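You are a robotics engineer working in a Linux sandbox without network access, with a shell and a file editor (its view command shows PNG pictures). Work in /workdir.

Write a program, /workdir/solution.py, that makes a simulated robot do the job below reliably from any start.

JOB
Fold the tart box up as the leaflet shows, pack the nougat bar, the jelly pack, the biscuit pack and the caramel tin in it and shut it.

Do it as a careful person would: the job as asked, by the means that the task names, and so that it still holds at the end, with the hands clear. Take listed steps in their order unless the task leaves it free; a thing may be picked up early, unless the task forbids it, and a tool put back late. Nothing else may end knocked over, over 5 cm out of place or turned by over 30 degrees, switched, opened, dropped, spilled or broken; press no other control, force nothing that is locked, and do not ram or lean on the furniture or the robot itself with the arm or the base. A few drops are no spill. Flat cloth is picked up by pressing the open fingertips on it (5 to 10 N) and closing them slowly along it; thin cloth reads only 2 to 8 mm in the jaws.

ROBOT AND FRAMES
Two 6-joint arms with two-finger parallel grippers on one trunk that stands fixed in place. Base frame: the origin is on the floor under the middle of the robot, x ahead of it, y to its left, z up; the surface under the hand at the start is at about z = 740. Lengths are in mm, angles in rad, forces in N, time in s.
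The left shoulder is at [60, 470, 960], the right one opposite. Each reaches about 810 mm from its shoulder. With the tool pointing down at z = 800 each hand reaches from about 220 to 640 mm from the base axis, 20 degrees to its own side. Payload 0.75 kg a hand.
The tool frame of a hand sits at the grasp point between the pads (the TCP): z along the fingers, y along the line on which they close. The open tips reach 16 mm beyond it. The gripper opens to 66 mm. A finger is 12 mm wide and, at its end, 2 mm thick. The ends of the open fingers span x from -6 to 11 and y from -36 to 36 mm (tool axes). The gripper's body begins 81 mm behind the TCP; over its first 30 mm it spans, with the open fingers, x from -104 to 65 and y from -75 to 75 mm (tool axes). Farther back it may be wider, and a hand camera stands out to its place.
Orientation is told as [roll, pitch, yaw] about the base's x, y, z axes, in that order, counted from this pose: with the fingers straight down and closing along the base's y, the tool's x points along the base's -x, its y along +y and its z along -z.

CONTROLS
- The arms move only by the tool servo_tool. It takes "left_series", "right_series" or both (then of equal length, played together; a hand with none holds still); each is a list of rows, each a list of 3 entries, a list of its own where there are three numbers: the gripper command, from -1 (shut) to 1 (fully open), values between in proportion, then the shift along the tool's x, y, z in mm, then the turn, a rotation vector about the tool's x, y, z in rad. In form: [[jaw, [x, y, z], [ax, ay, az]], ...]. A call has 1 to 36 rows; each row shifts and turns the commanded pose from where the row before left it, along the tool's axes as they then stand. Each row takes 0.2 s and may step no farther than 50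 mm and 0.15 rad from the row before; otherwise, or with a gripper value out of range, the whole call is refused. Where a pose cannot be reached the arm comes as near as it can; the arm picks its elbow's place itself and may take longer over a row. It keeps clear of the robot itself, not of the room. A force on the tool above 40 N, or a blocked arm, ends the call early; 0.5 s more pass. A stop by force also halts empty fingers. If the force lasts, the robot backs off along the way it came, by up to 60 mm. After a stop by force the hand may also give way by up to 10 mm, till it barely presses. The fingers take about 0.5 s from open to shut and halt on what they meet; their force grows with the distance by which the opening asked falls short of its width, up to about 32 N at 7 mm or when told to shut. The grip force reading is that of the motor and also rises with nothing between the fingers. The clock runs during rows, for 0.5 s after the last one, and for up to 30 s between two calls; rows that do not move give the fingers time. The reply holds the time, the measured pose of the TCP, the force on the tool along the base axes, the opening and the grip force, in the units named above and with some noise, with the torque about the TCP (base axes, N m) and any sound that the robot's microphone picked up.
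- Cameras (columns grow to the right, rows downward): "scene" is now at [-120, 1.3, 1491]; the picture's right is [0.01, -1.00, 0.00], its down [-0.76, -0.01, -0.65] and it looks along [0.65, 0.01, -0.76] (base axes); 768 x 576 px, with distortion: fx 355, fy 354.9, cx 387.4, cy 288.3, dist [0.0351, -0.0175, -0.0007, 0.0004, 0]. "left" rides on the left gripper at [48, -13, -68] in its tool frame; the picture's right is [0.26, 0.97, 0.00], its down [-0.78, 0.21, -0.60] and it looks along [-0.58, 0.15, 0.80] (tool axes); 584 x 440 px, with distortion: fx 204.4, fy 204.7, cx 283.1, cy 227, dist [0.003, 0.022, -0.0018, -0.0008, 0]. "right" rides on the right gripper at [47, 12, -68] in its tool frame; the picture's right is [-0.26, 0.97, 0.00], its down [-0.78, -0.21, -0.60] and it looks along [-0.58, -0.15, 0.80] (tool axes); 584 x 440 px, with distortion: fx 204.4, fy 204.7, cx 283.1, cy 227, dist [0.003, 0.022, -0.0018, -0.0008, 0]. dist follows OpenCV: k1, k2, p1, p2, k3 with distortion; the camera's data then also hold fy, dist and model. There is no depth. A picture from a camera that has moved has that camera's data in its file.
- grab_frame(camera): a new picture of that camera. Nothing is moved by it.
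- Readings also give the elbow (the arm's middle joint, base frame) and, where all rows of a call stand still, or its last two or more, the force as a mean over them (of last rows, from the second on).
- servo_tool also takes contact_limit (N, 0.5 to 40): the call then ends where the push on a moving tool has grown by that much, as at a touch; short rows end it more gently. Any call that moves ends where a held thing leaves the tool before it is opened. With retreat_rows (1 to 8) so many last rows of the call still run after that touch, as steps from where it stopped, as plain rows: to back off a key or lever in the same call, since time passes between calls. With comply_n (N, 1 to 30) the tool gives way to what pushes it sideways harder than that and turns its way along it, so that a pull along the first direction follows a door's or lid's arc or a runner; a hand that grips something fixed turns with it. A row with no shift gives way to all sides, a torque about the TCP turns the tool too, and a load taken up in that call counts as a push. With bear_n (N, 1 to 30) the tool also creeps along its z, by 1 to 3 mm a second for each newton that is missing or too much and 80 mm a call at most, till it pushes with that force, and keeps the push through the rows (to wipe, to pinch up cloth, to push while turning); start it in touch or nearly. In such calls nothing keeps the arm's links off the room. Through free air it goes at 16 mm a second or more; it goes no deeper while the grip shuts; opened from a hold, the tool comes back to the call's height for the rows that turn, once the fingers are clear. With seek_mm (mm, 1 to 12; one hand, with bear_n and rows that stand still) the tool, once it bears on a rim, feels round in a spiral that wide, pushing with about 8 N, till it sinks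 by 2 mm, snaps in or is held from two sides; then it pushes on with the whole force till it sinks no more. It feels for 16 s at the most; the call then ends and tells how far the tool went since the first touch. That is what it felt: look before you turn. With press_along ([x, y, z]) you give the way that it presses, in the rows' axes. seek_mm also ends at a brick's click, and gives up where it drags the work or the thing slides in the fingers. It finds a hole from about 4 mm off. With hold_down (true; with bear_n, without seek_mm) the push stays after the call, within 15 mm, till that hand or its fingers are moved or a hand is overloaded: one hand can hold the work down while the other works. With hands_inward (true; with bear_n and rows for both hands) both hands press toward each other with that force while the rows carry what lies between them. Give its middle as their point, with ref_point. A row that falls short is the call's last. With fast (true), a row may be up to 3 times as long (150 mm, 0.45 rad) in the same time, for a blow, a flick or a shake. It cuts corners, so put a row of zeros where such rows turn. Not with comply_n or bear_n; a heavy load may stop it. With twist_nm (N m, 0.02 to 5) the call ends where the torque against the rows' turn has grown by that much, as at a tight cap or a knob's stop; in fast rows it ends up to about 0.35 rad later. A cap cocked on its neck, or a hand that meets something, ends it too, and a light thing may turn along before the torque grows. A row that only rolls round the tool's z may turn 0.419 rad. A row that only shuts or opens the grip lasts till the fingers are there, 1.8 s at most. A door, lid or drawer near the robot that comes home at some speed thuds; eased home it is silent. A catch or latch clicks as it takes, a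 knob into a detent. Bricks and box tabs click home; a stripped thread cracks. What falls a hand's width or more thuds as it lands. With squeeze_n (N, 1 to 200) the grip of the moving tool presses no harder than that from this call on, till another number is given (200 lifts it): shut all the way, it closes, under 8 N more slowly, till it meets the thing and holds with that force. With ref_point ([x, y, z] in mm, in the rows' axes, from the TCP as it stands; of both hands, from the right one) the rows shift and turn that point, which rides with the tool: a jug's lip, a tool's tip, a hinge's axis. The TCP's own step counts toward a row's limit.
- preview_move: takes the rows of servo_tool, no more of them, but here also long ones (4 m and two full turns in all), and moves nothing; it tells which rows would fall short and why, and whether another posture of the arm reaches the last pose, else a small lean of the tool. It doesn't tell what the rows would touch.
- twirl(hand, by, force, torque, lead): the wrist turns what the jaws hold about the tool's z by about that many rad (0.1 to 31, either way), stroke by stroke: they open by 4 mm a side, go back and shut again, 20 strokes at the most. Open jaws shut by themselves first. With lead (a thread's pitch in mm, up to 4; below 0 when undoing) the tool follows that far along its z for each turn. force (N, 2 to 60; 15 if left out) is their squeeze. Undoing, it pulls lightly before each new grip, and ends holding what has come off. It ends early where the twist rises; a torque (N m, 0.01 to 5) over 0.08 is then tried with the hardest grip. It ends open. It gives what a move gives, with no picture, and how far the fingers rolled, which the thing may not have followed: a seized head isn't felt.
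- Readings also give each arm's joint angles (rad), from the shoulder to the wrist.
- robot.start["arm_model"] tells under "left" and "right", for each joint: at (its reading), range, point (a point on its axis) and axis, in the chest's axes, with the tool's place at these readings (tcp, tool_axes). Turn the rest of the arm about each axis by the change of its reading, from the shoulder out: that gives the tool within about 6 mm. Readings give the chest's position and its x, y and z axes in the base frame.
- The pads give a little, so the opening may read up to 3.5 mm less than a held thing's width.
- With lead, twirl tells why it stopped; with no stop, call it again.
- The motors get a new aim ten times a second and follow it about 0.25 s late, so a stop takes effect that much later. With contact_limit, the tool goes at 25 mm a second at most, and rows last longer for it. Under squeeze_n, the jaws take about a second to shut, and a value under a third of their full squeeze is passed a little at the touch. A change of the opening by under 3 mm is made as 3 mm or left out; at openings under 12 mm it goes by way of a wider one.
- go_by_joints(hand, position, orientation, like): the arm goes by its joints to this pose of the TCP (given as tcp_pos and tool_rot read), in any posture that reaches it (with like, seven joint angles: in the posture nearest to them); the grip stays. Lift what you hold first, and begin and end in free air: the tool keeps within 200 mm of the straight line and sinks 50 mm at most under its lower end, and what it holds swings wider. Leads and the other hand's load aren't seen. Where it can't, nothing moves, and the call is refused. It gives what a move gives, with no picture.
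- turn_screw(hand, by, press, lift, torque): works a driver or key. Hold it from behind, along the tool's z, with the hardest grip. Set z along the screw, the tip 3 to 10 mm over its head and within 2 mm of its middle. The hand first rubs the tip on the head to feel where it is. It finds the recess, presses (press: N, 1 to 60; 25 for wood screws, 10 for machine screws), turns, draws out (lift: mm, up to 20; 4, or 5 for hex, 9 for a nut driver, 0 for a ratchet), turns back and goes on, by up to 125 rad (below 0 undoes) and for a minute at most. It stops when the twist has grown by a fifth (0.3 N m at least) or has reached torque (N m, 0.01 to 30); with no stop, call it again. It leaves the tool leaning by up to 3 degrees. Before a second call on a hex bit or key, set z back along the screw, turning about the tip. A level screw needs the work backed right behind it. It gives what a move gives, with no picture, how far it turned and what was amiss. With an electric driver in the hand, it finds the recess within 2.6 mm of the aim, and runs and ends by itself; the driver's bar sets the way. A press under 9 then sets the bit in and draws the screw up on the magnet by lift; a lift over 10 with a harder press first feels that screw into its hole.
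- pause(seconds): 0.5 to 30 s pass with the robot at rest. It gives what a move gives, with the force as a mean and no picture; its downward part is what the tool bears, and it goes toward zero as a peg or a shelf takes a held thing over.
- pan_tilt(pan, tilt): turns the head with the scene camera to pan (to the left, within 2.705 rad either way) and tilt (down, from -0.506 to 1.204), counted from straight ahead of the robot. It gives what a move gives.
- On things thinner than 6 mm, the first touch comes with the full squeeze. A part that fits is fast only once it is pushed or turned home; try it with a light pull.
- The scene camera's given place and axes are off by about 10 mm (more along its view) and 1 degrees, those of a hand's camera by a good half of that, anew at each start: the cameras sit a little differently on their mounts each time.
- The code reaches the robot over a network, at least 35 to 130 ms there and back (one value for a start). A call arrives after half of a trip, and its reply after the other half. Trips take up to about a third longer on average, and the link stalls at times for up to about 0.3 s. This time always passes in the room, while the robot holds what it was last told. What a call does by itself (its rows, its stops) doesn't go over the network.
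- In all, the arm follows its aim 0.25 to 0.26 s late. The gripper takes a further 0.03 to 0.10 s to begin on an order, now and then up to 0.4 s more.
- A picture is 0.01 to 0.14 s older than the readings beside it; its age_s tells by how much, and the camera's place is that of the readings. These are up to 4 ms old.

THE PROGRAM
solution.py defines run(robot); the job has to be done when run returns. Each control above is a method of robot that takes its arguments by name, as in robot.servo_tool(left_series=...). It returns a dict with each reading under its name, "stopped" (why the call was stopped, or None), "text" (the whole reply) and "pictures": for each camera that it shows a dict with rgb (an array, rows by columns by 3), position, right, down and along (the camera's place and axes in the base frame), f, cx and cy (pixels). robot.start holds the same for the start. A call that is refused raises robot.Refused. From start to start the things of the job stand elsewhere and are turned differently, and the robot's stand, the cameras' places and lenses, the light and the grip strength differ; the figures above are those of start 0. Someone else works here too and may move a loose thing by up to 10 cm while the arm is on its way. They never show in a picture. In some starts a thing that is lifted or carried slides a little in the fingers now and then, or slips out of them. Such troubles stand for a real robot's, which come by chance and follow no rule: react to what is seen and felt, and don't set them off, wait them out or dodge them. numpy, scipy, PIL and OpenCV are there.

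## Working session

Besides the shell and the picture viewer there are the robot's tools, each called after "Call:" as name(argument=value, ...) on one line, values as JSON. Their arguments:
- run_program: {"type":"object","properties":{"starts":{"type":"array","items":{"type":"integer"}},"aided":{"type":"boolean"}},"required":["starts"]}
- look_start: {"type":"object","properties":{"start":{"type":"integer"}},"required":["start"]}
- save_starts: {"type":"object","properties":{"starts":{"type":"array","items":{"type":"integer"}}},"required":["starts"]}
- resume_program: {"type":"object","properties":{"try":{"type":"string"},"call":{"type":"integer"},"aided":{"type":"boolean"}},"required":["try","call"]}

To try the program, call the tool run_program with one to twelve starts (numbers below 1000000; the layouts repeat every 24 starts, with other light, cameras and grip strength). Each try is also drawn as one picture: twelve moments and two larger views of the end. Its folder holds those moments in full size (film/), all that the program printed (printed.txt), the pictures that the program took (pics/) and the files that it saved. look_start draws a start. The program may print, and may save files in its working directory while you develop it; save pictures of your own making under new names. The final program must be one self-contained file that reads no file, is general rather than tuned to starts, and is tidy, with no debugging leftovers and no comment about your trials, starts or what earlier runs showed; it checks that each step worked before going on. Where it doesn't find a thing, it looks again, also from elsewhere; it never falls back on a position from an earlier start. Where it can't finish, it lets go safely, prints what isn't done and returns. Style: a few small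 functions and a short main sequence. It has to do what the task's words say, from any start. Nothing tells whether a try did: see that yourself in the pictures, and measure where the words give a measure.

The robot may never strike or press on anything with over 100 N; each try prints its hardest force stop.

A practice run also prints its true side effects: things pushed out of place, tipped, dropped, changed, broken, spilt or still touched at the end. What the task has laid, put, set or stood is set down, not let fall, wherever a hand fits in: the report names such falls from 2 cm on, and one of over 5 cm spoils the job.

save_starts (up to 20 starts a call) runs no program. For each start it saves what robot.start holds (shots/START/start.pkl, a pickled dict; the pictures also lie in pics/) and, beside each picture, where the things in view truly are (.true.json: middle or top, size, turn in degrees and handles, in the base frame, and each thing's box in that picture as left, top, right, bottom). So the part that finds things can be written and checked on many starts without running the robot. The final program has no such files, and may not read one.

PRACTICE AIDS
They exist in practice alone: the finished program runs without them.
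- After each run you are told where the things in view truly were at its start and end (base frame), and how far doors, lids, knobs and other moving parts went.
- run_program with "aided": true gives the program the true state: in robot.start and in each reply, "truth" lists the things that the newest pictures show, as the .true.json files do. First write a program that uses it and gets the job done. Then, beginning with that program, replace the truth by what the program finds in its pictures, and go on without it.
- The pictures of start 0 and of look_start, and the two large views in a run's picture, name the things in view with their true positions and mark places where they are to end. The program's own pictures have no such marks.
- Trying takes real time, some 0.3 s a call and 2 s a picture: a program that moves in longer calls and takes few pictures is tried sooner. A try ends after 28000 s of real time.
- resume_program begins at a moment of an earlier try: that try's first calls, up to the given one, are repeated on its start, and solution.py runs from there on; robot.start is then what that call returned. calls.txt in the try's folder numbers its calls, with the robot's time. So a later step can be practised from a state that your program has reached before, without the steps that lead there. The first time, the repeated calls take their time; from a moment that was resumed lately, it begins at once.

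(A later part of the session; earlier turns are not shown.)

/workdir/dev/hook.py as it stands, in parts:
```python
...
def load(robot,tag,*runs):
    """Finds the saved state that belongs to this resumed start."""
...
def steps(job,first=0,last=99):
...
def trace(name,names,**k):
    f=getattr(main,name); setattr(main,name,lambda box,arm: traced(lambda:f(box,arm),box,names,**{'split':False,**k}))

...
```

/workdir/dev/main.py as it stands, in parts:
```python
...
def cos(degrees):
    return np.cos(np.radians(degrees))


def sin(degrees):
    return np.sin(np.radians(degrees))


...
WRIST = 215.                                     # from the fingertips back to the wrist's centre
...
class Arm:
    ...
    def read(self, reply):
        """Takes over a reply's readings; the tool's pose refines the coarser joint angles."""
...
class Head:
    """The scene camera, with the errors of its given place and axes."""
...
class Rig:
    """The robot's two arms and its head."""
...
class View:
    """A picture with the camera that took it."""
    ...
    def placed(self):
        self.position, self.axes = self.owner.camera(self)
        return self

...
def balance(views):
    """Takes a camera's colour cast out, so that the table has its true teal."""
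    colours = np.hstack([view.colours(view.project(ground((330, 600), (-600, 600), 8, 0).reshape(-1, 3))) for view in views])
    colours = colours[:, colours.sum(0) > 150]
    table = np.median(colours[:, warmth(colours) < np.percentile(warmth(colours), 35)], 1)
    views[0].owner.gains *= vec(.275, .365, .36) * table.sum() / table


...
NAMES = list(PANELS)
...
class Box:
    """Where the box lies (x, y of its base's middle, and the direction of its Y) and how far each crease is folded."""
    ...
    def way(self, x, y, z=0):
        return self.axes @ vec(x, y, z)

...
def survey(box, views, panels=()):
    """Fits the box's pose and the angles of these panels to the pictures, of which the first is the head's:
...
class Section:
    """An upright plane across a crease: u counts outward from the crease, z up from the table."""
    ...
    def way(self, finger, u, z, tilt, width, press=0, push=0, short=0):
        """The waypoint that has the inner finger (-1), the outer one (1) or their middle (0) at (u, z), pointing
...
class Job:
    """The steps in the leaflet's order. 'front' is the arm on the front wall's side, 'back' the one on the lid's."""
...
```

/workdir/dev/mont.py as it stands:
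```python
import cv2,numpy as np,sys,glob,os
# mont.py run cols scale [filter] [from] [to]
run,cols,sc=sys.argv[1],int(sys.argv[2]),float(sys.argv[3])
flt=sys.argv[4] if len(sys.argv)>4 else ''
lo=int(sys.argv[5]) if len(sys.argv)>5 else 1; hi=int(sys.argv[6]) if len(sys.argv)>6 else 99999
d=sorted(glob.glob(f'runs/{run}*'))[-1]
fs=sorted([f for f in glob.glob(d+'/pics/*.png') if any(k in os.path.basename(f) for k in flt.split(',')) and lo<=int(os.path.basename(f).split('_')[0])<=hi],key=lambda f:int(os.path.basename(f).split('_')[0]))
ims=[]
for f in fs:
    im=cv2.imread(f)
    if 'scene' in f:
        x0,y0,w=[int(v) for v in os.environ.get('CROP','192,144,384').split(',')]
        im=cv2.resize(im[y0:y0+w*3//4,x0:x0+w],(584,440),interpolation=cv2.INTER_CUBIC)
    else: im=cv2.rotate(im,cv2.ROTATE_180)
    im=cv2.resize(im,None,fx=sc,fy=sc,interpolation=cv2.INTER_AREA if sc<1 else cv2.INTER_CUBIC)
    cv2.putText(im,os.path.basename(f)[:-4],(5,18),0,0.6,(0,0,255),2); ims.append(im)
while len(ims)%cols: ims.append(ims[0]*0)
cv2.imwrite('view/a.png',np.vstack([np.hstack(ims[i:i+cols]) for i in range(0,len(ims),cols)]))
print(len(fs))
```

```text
truly, at the end (base frame, mm): tart box wall top middle [398.0, 169.0, 792.0], turned to 91.3 degrees (shut 90.0, open 0.0); tart box front wall middle [398.0, 173.0, 767.0], turned to 89.4 degrees (shut 90.0, open 0.0); tart box inner wall middle [398.0, 166.0, 767.0], turned to 87.9 degrees (shut 90.0, open 0.0)
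truly, parts that move: tart box right front ear turns from 90 (shut) to 0 (open) degrees: -0 at the start, -43 to 148.6 on the way, 89.6 at the end; tart box lid turns from 90 (shut) to 0 (open) degrees: 0 at the start, -1.3 to 92.8 on the way, 92.8 at the end; tart box right side turns from 90 (shut) to 0 (open) degrees: 0 at the start, 0 to 150.3 on the way, 89.5 at the end; tart box left lid wing turns from 90 (shut) to 0 (open) degrees: 0 at the start, 0 to 162.6 on the way, 95.8 at the end; tart box back wall turns from 90 (shut) to 0 (open) degrees: -0 at the start, -0 to 90.5 on the way, 90 at the end; tart box right lid wing turns from 90 (shut) to 0 (open) degrees: 0 at the start, 0 to 156.2 on the way, 92.8 at the end; tart box lid flap turns from 90 (shut) to 0 (open) degrees: 0 at the start, 0 to 148.1 on the way, 87.3 at the end; tart box front wall turns from 90 (shut) to 0 (open) degrees: -0 at the start, -0.1 to 90.5 on the way, 89.4 at the end
While trying to roll the front wall over: stopped in row 7 (right hand): the force on the tool passed its limit at 40 N (the readings are from after the stop); the commanded pose is now the measured one.
While trying to pack the caramel tin: the caramel tin is not in the fingers.
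The box is folded, packed and shut.

start 235: the program ran to its end; ended at 1198 s after 596 calls; force stops 0; side effects: none; picture: runs/149_start235/film.png
truly, at the start (base frame, mm): tart box middle [470.0, 46.0, 741.0], turned -1.0 degrees; nougat bar middle [563.0, 490.0, 749.0], turned -50.0 degrees; tart box inside top [470.0, 48.0, 743.0], turned -1.0 degrees; jelly pack middle [452.0, 492.0, 749.0], turned 114.0 degrees; biscuit pack middle [479.0, -322.0, 749.0], turned -164.0 degrees; caramel tin middle [675.0, -399.0, 749.0], turned 127.0 degrees; tart box left front ear middle [356.0, -70.0, 741.0], turned to -0.0 degrees (shut 90.0, open 0.0); tart box wall top middle [468.0, -100.0, 741.0], turned to -0.0 degrees (shut 90.0, open 0.0); tart box front wall middle [468.0, -71.0, 741.0], turned to -0.0 degrees (shut 90.0, open 0.0); tart box inner wall middle [468.0, -128.0, 741.0], turned to 0.0 degrees (shut 90.0, open 0.0); tart box left side middle [358.0, 47.0, 741.0], turned to 0.0 degrees (shut 90.0, open 0.0); tart box left back ear middle [359.0, 164.0, 741.0], turned to 0.0 degrees (shut 90.0, open 0.0); tart box left lid wing middle [370.0, 280.0, 741.0], turned to 0.0 degrees (shut 90.0, open 0.0); tart box right front ear middle [581.0, -72.0, 741.0], turned to -0.0 degrees (shut 90.0, open 0.0); tart box back wall middle [471.0, 163.0, 741.0], turned to -0.0 degrees (shut 90.0, open 0.0); tart box lid middle [472.0, 275.0, 741.0], turned to 0.0 degrees (shut 90.0, open 0.0)
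truly, at the end (base frame, mm): tart box middle [405.0, -86.0, 741.0], turned -1.0 degrees; nougat bar middle [420.0, -46.0, 752.0], turned -91.0 degrees; tart box inside top [405.0, -84.0, 743.0], turned -1.0 degrees; jelly pack middle [367.0, -37.0, 752.0], turned 86.0 degrees; biscuit pack middle [364.0, -124.0, 752.0], turned -92.0 degrees; caramel tin middle [439.0, -128.0, 752.0], turned -151.0 degrees; tart box left front ear middle [346.0, -173.0, 767.0], turned to 89.6 degrees (shut 90.0, open 0.0); tart box wall top middle [403.0, -174.0, 792.0], turned to 93.2 degrees (shut 90.0, open 0.0); tart box front wall middle [403.0, -178.0, 767.0], turned to 89.5 degrees (shut 90.0, open 0.0); tart box inner wall middle [403.0, -170.0, 767.0], turned to 86.0 degrees (shut 90.0, open 0.0); tart box lid flap middle [403.0, -166.0, 767.0], turned to 85.8 degrees (shut 90.0, open 0.0)
truly, parts that move: tart box left front ear turns from 90 (shut) to 0 (open) degrees: -0 at the start, -48.6 to 147.7 on the way, 89.6 at the end; tart box wall top turns from 90 (shut) to 0 (open) degrees: -0 at the start, -0 to 97.1 on the way, 93.2 at the end; tart box front wall turns from 90 (shut) to 0 (open) degrees: -0 at the start, -0.1 to 90.6 on the way, 89.5 at the end; tart box inner wall turns from 90 (shut) to 0 (open) degrees: 0 at the start, -0.1 to 110.8 on the way, 86 at the end; tart box left side turns from 90 (shut) to 0 (open) degrees: 0 at the start, 0 to 151.8 on the way, 89.7 at the end; tart box left back ear turns from 90 (shut) to 0 (open) degrees: 0 at the start, -48.6 to 151.9 on the way, 89.6 at the end; tart box left lid wing turns from 90 (shut) to 0 (open) degrees: 0 at the start, 0 to 155.6 on the way, 92.4 at the end; tart box right front ear turns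 from 90 (shut) to 0 (open) degrees: -0 at the start, -74.5 to 157 on the way, 89.6 at the end
The box is folded, packed and shut.
```

```bash
cd /workdir; cmp solution.py dev/main.py && echo same; cat runs/149_start218/printed.txt | cut -c1-160; ls runs/149_start218/film; ls runs/149_start218/pics | grep png | awk -F_ '$1>480' | tr '\n' ' '
```

```text
same
While trying to pack the jelly pack: the jelly pack is not in the fingers.
While trying to shut the lid: stopped in row 12 (right hand): the force on the tool passed its limit at 40 N (the readings are from after the stop); the command
While trying to shut the lid: stopped in row 13 (right hand): the force on the tool passed its limit at 40 N (the readings are from after the stop); the command
While trying to shut the lid: 2 tries to shut the lid were not enough.
While trying to shut the lid: the right hand cannot reach [440.  79. 839.].
While trying to shut the lid: the right hand cannot reach [486.  73. 892.].
While trying to shut the lid: 2 tries to shut the lid were not enough.
Stopped. Not done: shut the lid
00_0s.png
01_150s.png
02_457s.png
03_670s.png
04_827s.png
05_938s.png
06_1086s.png
07_1164s.png
08_1242s.png
09_1299s.png
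10_1359s.png
11_1399s.png
481_scene.png 482_right.png 490_scene.png 491_right.png 500_scene.png 501_right.png 510_scene.png 511_right.png 521_scene.png 522_right.png 531_scene.png 532_right.png 541_scene.png 542_right.png 551_scene.png 552_right.png 562_scene.png 563_right.png 567_scene.png 569_left.png 583_scene.png 584_scene.png 586_left.png 596_left.png 598_scene.png 599_scene.png 601_left.png 611_left.png 613_scene.png 614_scene.png 616_right.png 626_right.png 628_scene.png 629_scene.png 631_right.png 641_right.png 643_scene.png 645_scene.png 646_left.png 650_scene.png 651_right.png 659_scene.png 660_right.png 672_scene.png 673_left.png 676_scene.png 677_left.png 681_scene.png 682_right.png 694_scene.png 695_left.png 698_scene.png 699_left.png 703_scene.png 704_right.png 713_scene.png 714_left.png 717_scene.png 718_left.png 722_scene.png 723_right.png 731_scene.png 732_left.png 
```

View /workdir/runs/149_start218/film.png

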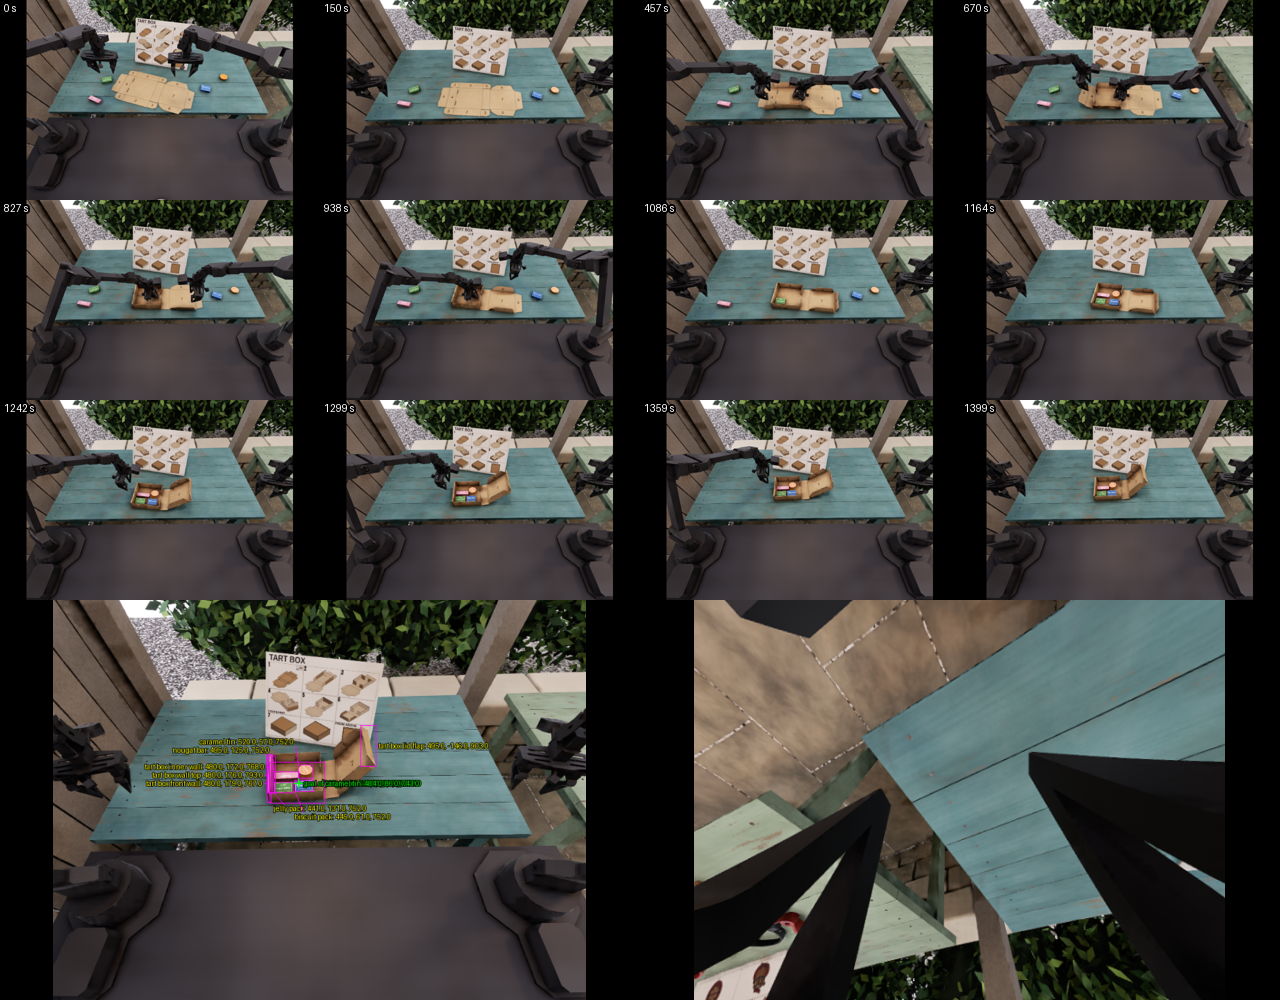

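```bash
cd /workdir; CROP=290,180,220 python3 dev/mont.py 149_start218 5 0.62 scene,left,right 643 704; sed -n '608,660p' runs/149_start218/calls.txt | awk '{printf "%s/%s/%s ", $1,$2,substr($4,1,5)}'
```

```text
19
608/1164.1/servo 609/1164.1/grab_ 610/1169.9/servo 611/1170.0/grab_ 612/1170.1/grab_ 613/1172.1/servo 614/1174.5/servo 615/1177.7/servo 616/1177.7/grab_ 617/1177.8/grab_ 618/1185.0/servo 619/1187.4/servo 620/1192.3/servo 621/1196.9/pause 622/1200.5/servo 623/1202.3/servo 624/1205.7/servo 625/1205.7/grab_ 626/1205.8/grab_ 627/1212.8/servo 628/1214.6/servo 629/1218.6/servo 630/1221.4/servo 631/1223.4/servo 632/1224.8/servo 633/1226.3/servo 634/1230.3/servo 635/1232.3/servo 636/1236.5/servo 637/1241.9/servo 638/1242.0/grab_ 639/1242.0/grab_ 640/1249.9/servo 641/1255.3/servo 642/1255.4/grab_ 643/1255.5/grab_ 644/1257.5/servo 645/1259.9/servo 646/1263.1/servo 647/1263.2/grab_ 648/1263.3/grab_ 649/1269.8/servo 650/1271.6/servo 651/1275.6/servo 652/1278.8/servo 653/1280.6/servo 654/1282.0/servo 655/1283.5/servo 656/1287.5/servo 657/1289.5/servo 658/1293.7/servo 659/1299.1/servo 660/1299.2/grab_ 
```

View /workdir/view/a.png

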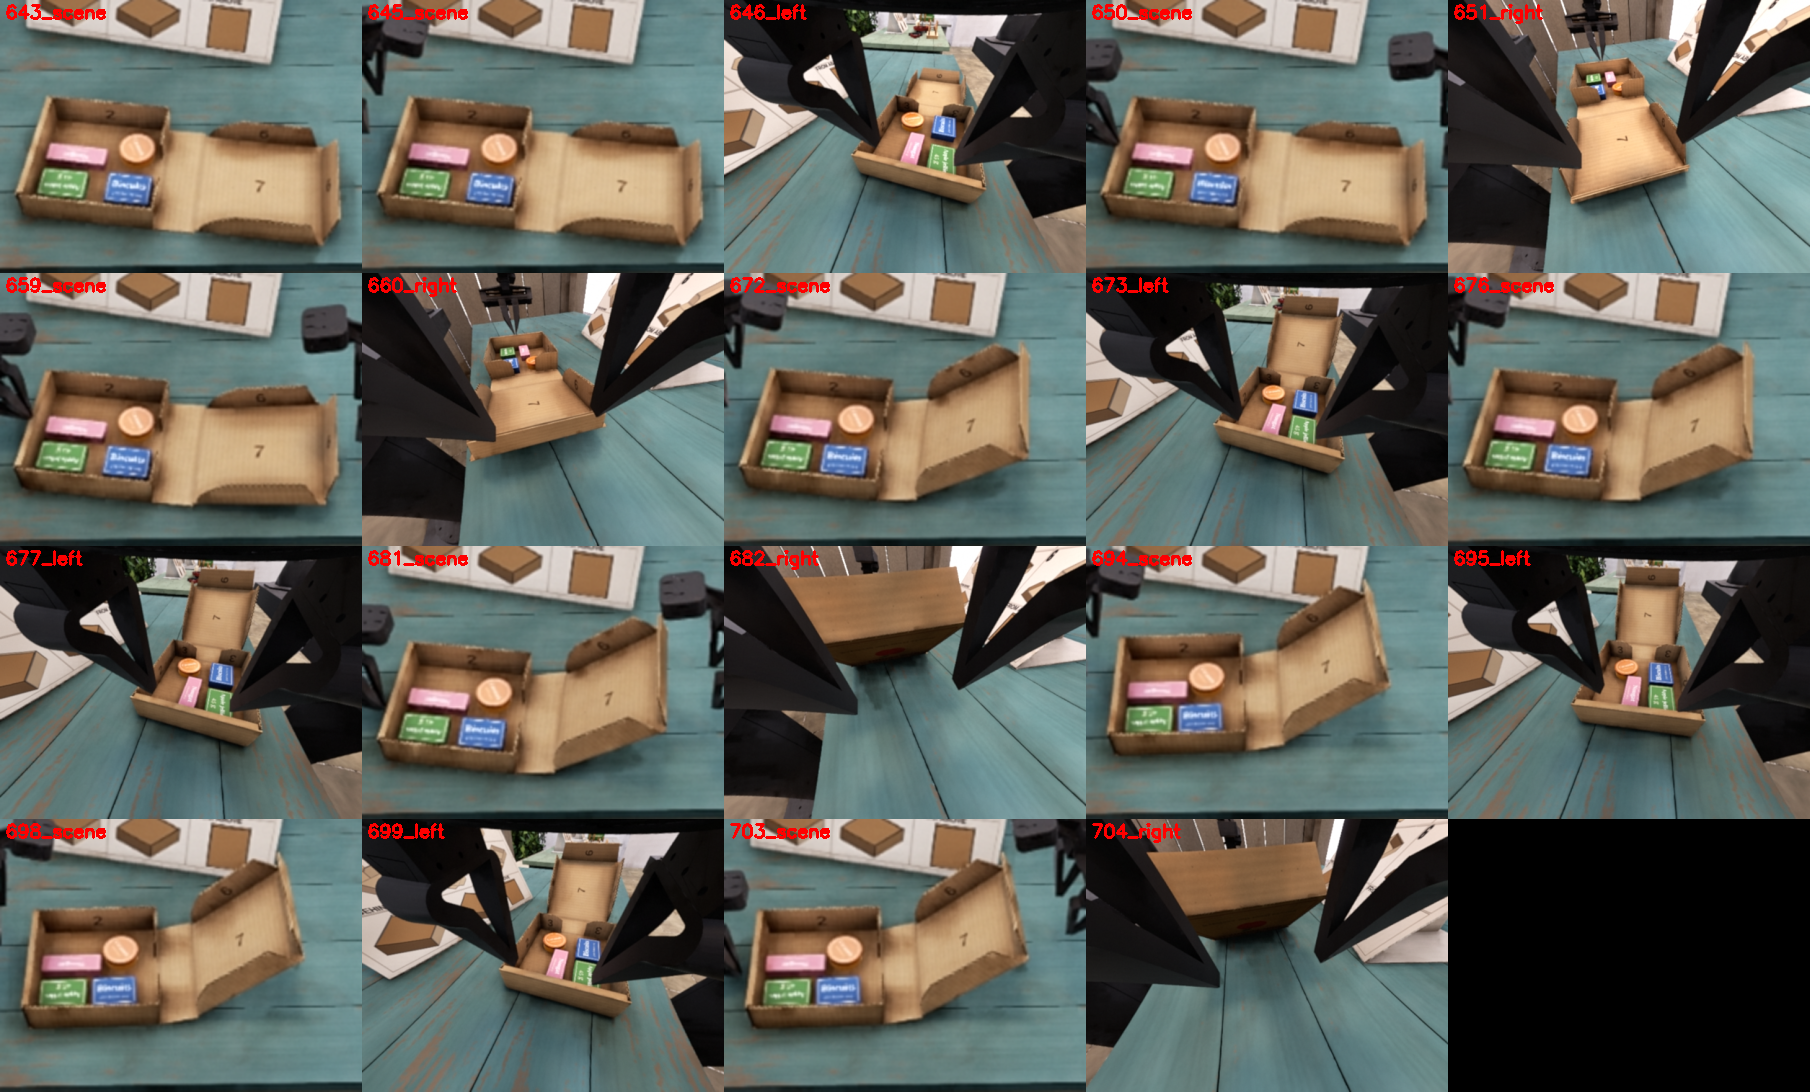

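```bash
cd /workdir; CROP=290,180,220 python3 dev/mont.py 149_start218 4 0.62 scene,left 562 614; sed -n 80,250p dev/src/d_card.py
```

```text
13

    def lid_height(self):
        return 51 * sin(self['back wall']) + 173 * sin(self['back wall'] + self['lid'])

    def placements(self):
        """For each panel the matrix and the shift that take it from the flat blank to its place."""
        creases = np.array([(*crease, THICKNESS / 2, out[1], -out[0], 0) for _, crease, out, _ in PANELS.values()])
        turns, placed = spin(creases[:, 3:] * np.radians(self.angles)[:, None]), {None: (self.axes, self.at(0, 0))}
        for name, pivot, turn in zip(NAMES, creases[:, :3], turns):
            R, shift = placed[PANELS[name][0]]
            placed[name] = R @ turn, shift + R @ (pivot - turn @ pivot)
        return [np.array([placed[name][k] for name in NAMES]) for k in (0, 1)]

    def points(self, chosen):
        """Those of the points on the panels' edges, and their tangents."""
        R, shift = (each[OWNERS[chosen]] for each in self.placements())
        return (R @ POINTS[chosen, :3, None])[..., 0] + shift, (R @ POINTS[chosen, 3:, None])[..., 0]

    def depths(self, origin, rays):
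        """For each panel, how far along the rays they meet it; infinite for a miss."""
        depths = []
        for faces, R, shift in zip(FACES, *self.placements()):
            slope = faces[:, :3] @ R.T @ rays.T + 1e-12
            meet = (faces[:, 3] - faces[:, :3] @ R.T @ (origin - shift))[:, None] / slope
            enter, leave = np.where(slope < 0, meet, 0).max(0), np.where(slope > 0, meet, np.inf).min(0)
            depths.append(np.where(enter < leave, enter, np.inf))
        return np.array(depths)

    def outline_term(self, view, reach):
        """Finds the box's outline against the table near where it is expected, as a term for adjust."""
        points, tangents = self.points(slice(None))
        rays = points - view.placed().position
        across = unit(np.cross(rays, tangents))
        free = {k: np.isinf(self.depths(view.position, rays + across * k)).all(0) for k in (-6, -.3, .3, 6)}
        sign = 1. * (free[.3] & free[6]) - (free[-.3] & free[-6])
        chosen = np.flatnonzero(sign)
        pixels, normals = normals_of(view, points[chosen], tangents[chosen], (across * sign[:, None])[chosen])
        found, targets = view.edges(pixels, normals, reach, card_to_table)
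        chosen, targets, normals = chosen[found], targets[found], normals[found]
        return ((self.pose, self.angles, view.owner.errors),
                lambda: ((view.placed().project(self.points(chosen)[0]) - targets) * normals).sum(1))


class Evidence:
    """What a picture tells of the box: where there is card and where table, and where edges run. The dark hands
    and the floor beyond the table tell nothing."""

    def __init__(self, view, edge):
        self.view, colours, inside = view, view.colours(), view.beyond(edge)
        table = np.uint8(is_table(colours) & inside)
        level = np.percentile(colours[1][table > 0], 60) if table.any() else 100
        clear = cv2.morphologyEx(table * (colours[1] > .4 * level), cv2.MORPH_OPEN, np.ones((7, 7)))
        top, lit = np.zeros_like(table), colours[0] > .4 * level
        if clear.any():
            cv2.fillConvexPoly(top, cv2.convexHull(cv2.findNonZero(clear)), 1)
        self.card = np.float32(np.where(lit * top * is_card(colours), 1, -1. * (table | lit * top)))
        self.known = np.float32(cv2.erode(table | lit, np.ones((5, 5))))
        self.slopes = [[self.known * slope for slope in np.gradient(plane)[::-1]]
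                       for plane in (np.log(colours[0] + 20), 3 * warmth(colours))]

    def cover(self, box):
        """How many more pixels of card than of table the box's shape covers."""
        shape = np.zeros(self.card.shape, np.uint8)
        for corners, R, shift in zip(CORNERS, *box.placements()):
            pixels = np.int32(self.view.project(corners @ R.T + shift) * 16)
            cv2.fillConvexPoly(shape, cv2.convexHull(pixels), 1, shift=4)
        return cv2.mean(self.card, shape)[0] * cv2.countNonZero(shape)

    def sharpness(self, box, chosen):
        """How well the picture shows those edges of the box that face it, weighted by their length in pixels."""
        points, tangents = box.points(chosen)
        visible = box.depths(self.view.position, points - self.view.position).min(0) > .995
        pixels = self.view.project(points[visible])
        along = self.view.project((points + tangents * 6)[visible]) - pixels + 1e-9
        normals = unit(along)[:, ::-1] * (1, -1)
        slope = np.hypot(*[sample(x, pixels) * normals[:, 0] + sample(y, pixels) * normals[:, 1] for x, y in self.slopes])
        shown = np.minimum(slope / .12, 1) - .3 * sample(self.known, pixels)
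        return shown @ np.minimum(np.linalg.norm(along, axis=1), 12)


def family(panel):
    """A panel and all that hang on it."""
    return [panel] + [member for name in NAMES if PANELS[name][0] == panel for member in family(name)]


def best_of(array, candidates, score):
    """Sets an array to the candidate with the highest score."""
    def rated(candidate):
        array[:] = candidate
        return score()
    array[:] = max(candidates, key=rated)


def plausible(box, panel):
    """The least and the greatest angle that a panel can have come to; sides and wings fall back only a little."""
    if 'ear' in panel:
        return -50, 110
    return max(-2, box[panel] - 30) if 'side' in panel or 'wing' in panel else -2, 110


def foldings(box, ranges, step):
    """The box's angles with every choice for some panels. The narrow wall top goes along with the inner wall."""
    choices = np.array(list(itertools.product(*(np.arange(*ends, step) for _, ends in ranges))))
    candidates = np.tile(box.angles, (len(choices), 1))
    candidates[:, [NAMES.index(panel) for panel, _ in ranges]] = choices
    candidates[:, NAMES.index('wall top')] = np.clip(candidates[:, NAMES.index('inner wall')] * 1.3 - 35, 0, 85)
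    return candidates


def fit_shape(box, evidence, ranges, fold_first):
    """A copy of the box, folded and shifted in turn so that it covers the card in the pictures, and its score.
    Where nothing has been folded, nobody may have held it, and it is searched for all around."""
    def from_head():
        return evidence[0].cover(box)

    def from_all():
        return 4 * from_head() + sum(each.cover(box) for each in evidence[1:])

    def shift(step, count, score):
        before, moves = box.pose.copy(), sorted(range(-count, count + 1), key=abs)
        best_of(box.pose, before + vec(*itertools.product(moves, moves, moves[:3])) * (step, step, step / 2.5), score)
        return (box.pose != before).any()

    box = copy.deepcopy(box)
    if fold_first:
        best_of(box.angles, foldings(box, ranges, 12), from_all)
    else:
        shift(*(12, 3) if ranges else (25, 4), from_head)
    for step, score in ((12, from_head), (6, from_head), (3, from_all)):
        for _ in range(3):
            if not shift(step, 1, score):
                break
    best_of(box.angles, foldings(box, ranges, 6), from_all)
    return from_all(), box


def fit_outline(box, views, panels, reaches):
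    loose = [name in panels or box[name] != 0 and name != 'wall top' for name in NAMES]
    unknowns = [(box.pose, box.pose.copy(), vec(5, 5, 2)), (box.angles, box.angles.copy(), 4 * vec(*loose))]
    for reach in reaches:
        adjust([box.outline_term(view, reach * (1 if view.owner.name == 'scene' else 3)) for view in views], unknowns, .7)


def survey(box, views, panels=()):
    """Fits the box's pose and the angles of these panels to the pictures, of which the first is the head's:
    roughly by its shape, then by its edges."""
    evidence = [Evidence(view, near_edge(views[0])) for view in views]
    ranges = [(panel, plausible(box, panel)) for panel in panels]
    _, rough = max((fit_shape(box, evidence, ranges[:2], first) for first in (True, False)), key=lambda fit: fit[0])
    box.pose[:], box.angles[:] = rough.pose, rough.angles
    for _ in range(2):
        fit_outline(box, views, panels, (3, 2))
        for panel, ends in ranges:
            chosen = np.isin(OWNERS, [NAMES.index(member) for member in family(panel)])
            best_of(box.angles, foldings(box, [(panel, ends)], 1.5),
                    lambda: sum(each.cover(box) + 4 * each.sharpness(box, chosen) for each in evidence))
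    fit_outline(box, views, panels, (1.5,))


def find_blank(view):
    """The flat blank, by matching its shape to the picture as seen from above."""
    grid = ground((-200, 1050), (-750, 750), 5, 2)
    colours = view.colours(view.project(grid))
    score, pose = match_shape(grid, is_card(colours) * 1. - is_table(colours),
                              [corners for *_, corners in PANELS.values()], range(2, 360, 4), 25, 1)
    return Box(pose) if score > .95 else None
```

View /workdir/view/a.png

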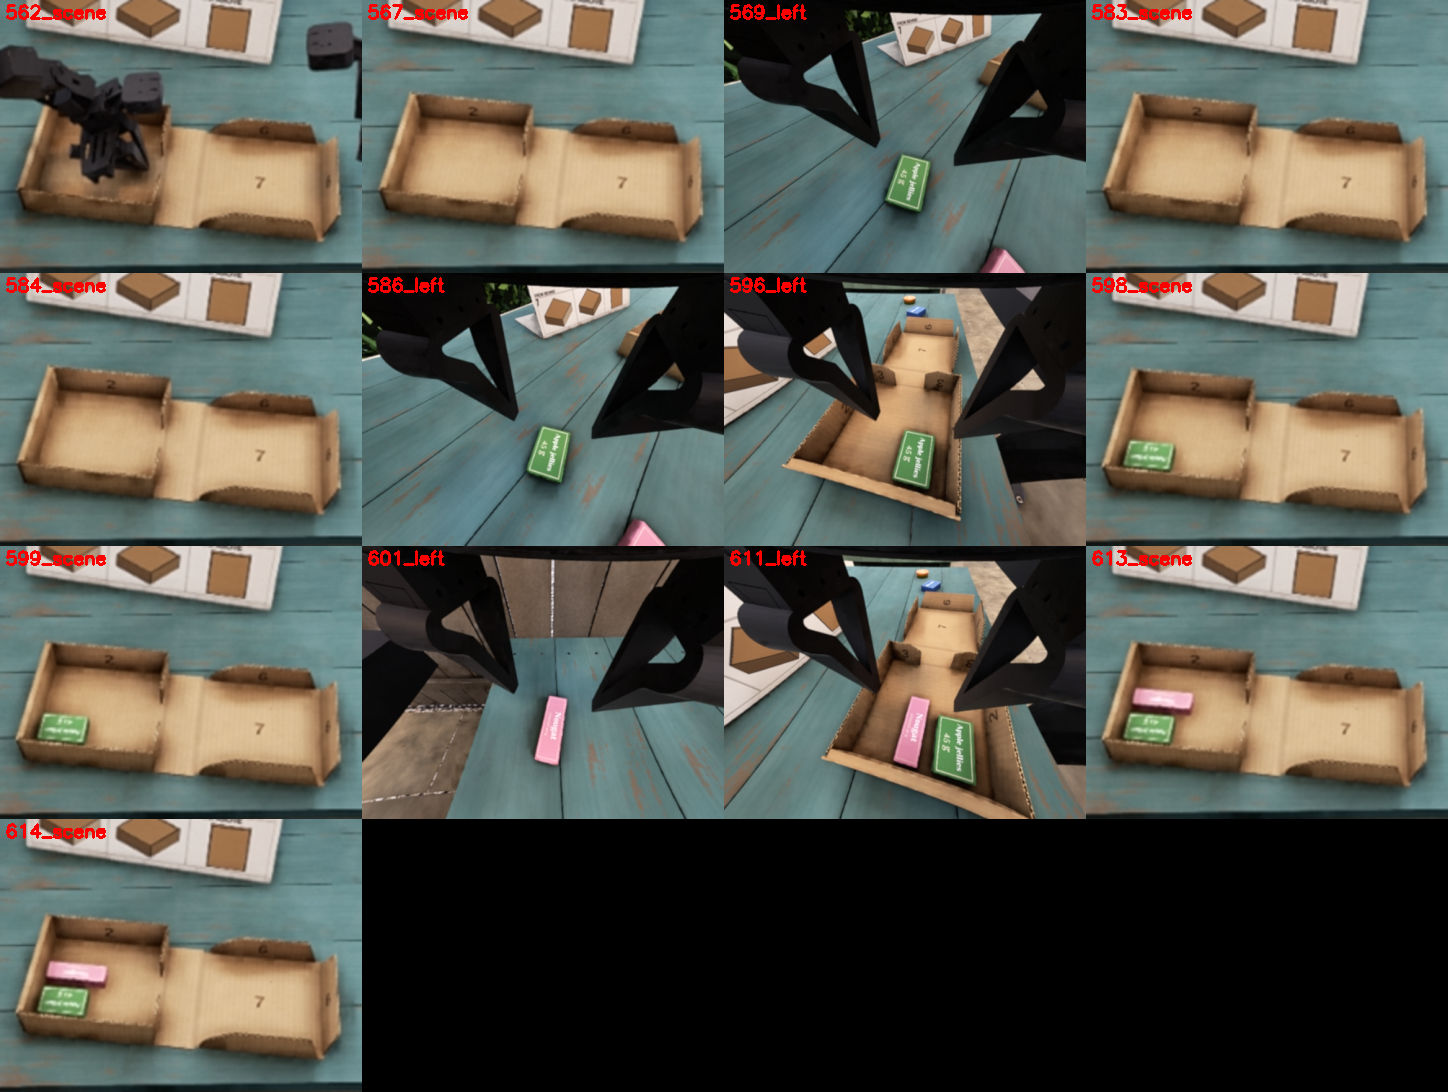

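```bash
cd /workdir; cat > /tmp/t.py <<'E'
import sys,pickle; sys.path.insert(0,'/workdir/dev')
exec(open('/workdir/dev/t17.py').read().split('res={}')[0])
d='/workdir/runs/149_start218/pics/'
H=Head()
def hv(n):
    f=f'{d}{n}_scene.png'; p=json.load(open(f[:-3]+'json')); p['rgb']=cv2.imread(f)[...,::-1]; p.setdefault('f',p.get('fx')); return View(p,H).placed()
balance([hv(643)])
box=Box((418,85,270))
for n in NAMES:
    if n not in('base','tabs','back wall','lid'): box[n]=90
box['flap']=72
for n in (567,643,650,659,672,676,681,694,698,713,731):
    survey(box,[hv(n)],('back wall','lid') if n>655 else ()); print(n,box.pose.round(1),round(box['back wall']),round(box['lid']))
class R: start=pickle.load(open('/workdir/shots/2/start.pkl','rb'))
rig=Rig(R); arm=rig.arms[1]
for pose in ((418,85,270),(425,85,262),(435,90,262),(400,85,270),(418,60,270)):
    b=Box(pose); way=Section(b,arm,(0,91.6),(0,1)).way
    def on_lid(a, r, width=0, tilt=-38):
        off, force = 1.5 if width else 3.5, 300 / r
        return way(-1, off * cos(a) - r * sin(a), 52.4 + r * cos(a) + off * sin(a), tilt, width)
    W=[on_lid(a,150-a*.7) for a in range(22,63,8)]+[on_lid(61, 90, 0, -22), on_lid(61, 75, 66, -20), on_lid(61, 48, 66, -20), on_lid(62, 48, 66)]
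    print(pose,[round(np.linalg.norm(w[0]-w[1][:,2]*WRIST-arm.shoulder)) for w in W])
E
python3 /tmp/t.py; grep -h "see" runs/14[15]*/log.txt | awk '{print $5,$6}' >/dev/null; for r in runs/139* runs/141* runs/145*; do awk '/== shut_the_lid/{f=1} f&&/ see /{print $4,$5,$6; exit}' $r/log.txt; done | tr '\n' ';'
```

```text
567 [427.3  83.1 263.2] 0 0
643 [424.3  84.9 262.4] 0 0
650 [421.5  83.8 263. ] 0 0
659 [421.4  85.8 262.3] 10 0
672 [426.1  88.1 263.3] 10 32
676 [426.8  88.  264. ] 4 38
681 [424.3  88.9 263.3] 16 24
694 [446.9  95.1 271. ] 25 14
698 [447.   94.8 270.4] 27 11
713 [493.1  89.6 267.5] 28 7
731 [496.4  95.  274.2] 4 46
(418, 85, 270) [536, 544, 549, 554, 556, 557, 588, 558, 539, 498]
(425, 85, 262) [526, 535, 542, 547, 550, 551, 585, 552, 531, 484]
(435, 90, 262) [536, 545, 552, 557, 560, 561, 595, 562, 541, 495]
(400, 85, 270) [525, 532, 538, 542, 545, 546, 577, 547, 527, 486]
(418, 60, 270) [519, 526, 531, 535, 538, 539, 569, 539, 521, 481]
402 -91 90;411 83 269;420 -85 92;418 -83 97;415 89 266;413 -89 94;422 -89 96;410 -86 94;388 83 279;417 90 269;404 85 267;406 77 267;415 -86 96;397 -89 91;410 86 270;407 89 274;407 80 269;416 72 271;412 91 271;
```

```bash
cd /workdir; cp solution.py dev/versions/v4_run149.py; cat > solution.py <<'E'
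import sys; sys.path.insert(0,'/workdir/dev')
from hook import *
def run(robot):
    trace('lower_lid',['back wall','lid','near wing','far wing','near side','far side','near back ear','far back ear'],split=True,pics=('scene',))
    steps(Job(robot),0,7)
E
python3 -c "import solution"
```

```text
(no output)
```

Call:
run_program(starts=[218], aided=true)

```text
start 218: the program ran to its end; ended at 1888 s after 1040 calls; force stops 3, the hardest at 40 N; side effects: none; picture: runs/150_start218/film.png
truly, at the start (base frame, mm): tart box middle [452.0, 146.0, 741.0], turned 163.0 degrees; nougat bar middle [346.0, 442.0, 749.0], turned -114.0 degrees; tart box inside top [451.0, 144.0, 743.0], turned 163.0 degrees; jelly pack middle [517.0, 403.0, 749.0], turned 106.0 degrees; biscuit pack middle [440.0, -291.0, 749.0], turned -106.0 degrees; caramel tin middle [543.0, -436.0, 749.0], turned 107.0 degrees; tart box right front ear middle [378.0, 291.0, 741.0], turned to -0.0 degrees (shut 90.0, open 0.0); tart box lid middle [386.0, -74.0, 741.0], turned to 0.0 degrees (shut 90.0, open 0.0); tart box right lid wing middle [287.0, -47.0, 741.0], turned to 0.0 degrees (shut 90.0, open 0.0); tart box lid flap middle [355.0, -176.0, 741.0], turned to 0.0 degrees (shut 90.0, open 0.0); tart box right side middle [344.0, 178.0, 741.0], turned to 0.0 degrees (shut 90.0, open 0.0); tart box front wall middle [485.0, 258.0, 741.0], turned to -0.0 degrees (shut 90.0, open 0.0); tart box wall top middle [494.0, 286.0, 741.0], turned to -0.0 degrees (shut 90.0, open 0.0); tart box left lid wing middle [482.0, -106.0, 741.0], turned to 0.0 degrees (shut 90.0, open 0.0); tart box inner wall middle [502.0, 313.0, 741.0], turned to 0.0 degrees (shut 90.0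, open 0.0); tart box back wall middle [418.0, 34.0, 741.0], turned to -0.0 degrees (shut 90.0, open 0.0)
truly, at the end (base frame, mm): tart box middle [426.0, 85.0, 741.0], turned 178.0 degrees; nougat bar middle [442.0, 112.0, 752.0], turned 88.0 degrees; tart box inside top [426.0, 83.0, 743.0], turned 178.0 degrees; jelly pack middle [388.0, 130.0, 752.0], turned 88.0 degrees; biscuit pack middle [386.0, 43.0, 752.0], turned -91.0 degrees; caramel tin middle [458.0, 36.0, 752.0], turned -170.0 degrees; tart box lid flap middle [416.0, -218.0, 821.0], turned to 77.5 degrees (shut 90.0, open 0.0); tart box wall top middle [429.0, 173.0, 793.0], turned to 81.1 degrees (shut 90.0, open 0.0); tart box front wall middle [429.0, 177.0, 767.0], turned to 89.5 degrees (shut 90.0, open 0.0); tart box inner wall middle [429.0, 170.0, 768.0], turned to 98.0 degrees (shut 90.0, open 0.0); tart box right lid wing middle [338.0, -133.0, 791.0], turned to 92.1 degrees (shut 90.0, open 0.0); tart box lid middle [419.0, -139.0, 771.0], turned to 19.0 degrees (shut 90.0, open 0.0)
truly, parts that move: tart box right front ear turns from 90 (shut) to 0 (open) degrees: -0 at the start, -28.1 to 144.6 on the way, 89.6 at the end; tart box lid turns from 90 (shut) to 0 (open) degrees: 0 at the start, -0.1 to 61.4 on the way, 19 at the end; tart box right lid wing turns from 90 (shut) to 0 (open) degrees: 0 at the start, 0 to 155.3 on the way, 92.1 at the end; tart box lid flap turns from 90 (shut) to 0 (open) degrees: 0 at the start, 0 to 140.9 on the way, 77.5 at the end; tart box right side turns from 90 (shut) to 0 (open) degrees: 0 at the start, 0 to 146.8 on the way, 88.8 at the end; tart box front wall turns from 90 (shut) to 0 (open) degrees: -0 at the start, -0.1 to 90.5 on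 the way, 89.5 at the end; tart box wall top turns from 90 (shut) to 0 (open) degrees: -0 at the start, -0 to 97 on the way, 81.1 at the end; tart box left lid wing turns from 90 (shut) to 0 (open) degrees: 0 at the start, 0 to 161 on the way, 95.2 at the end
FAILED 7 Failed('gave up')
```

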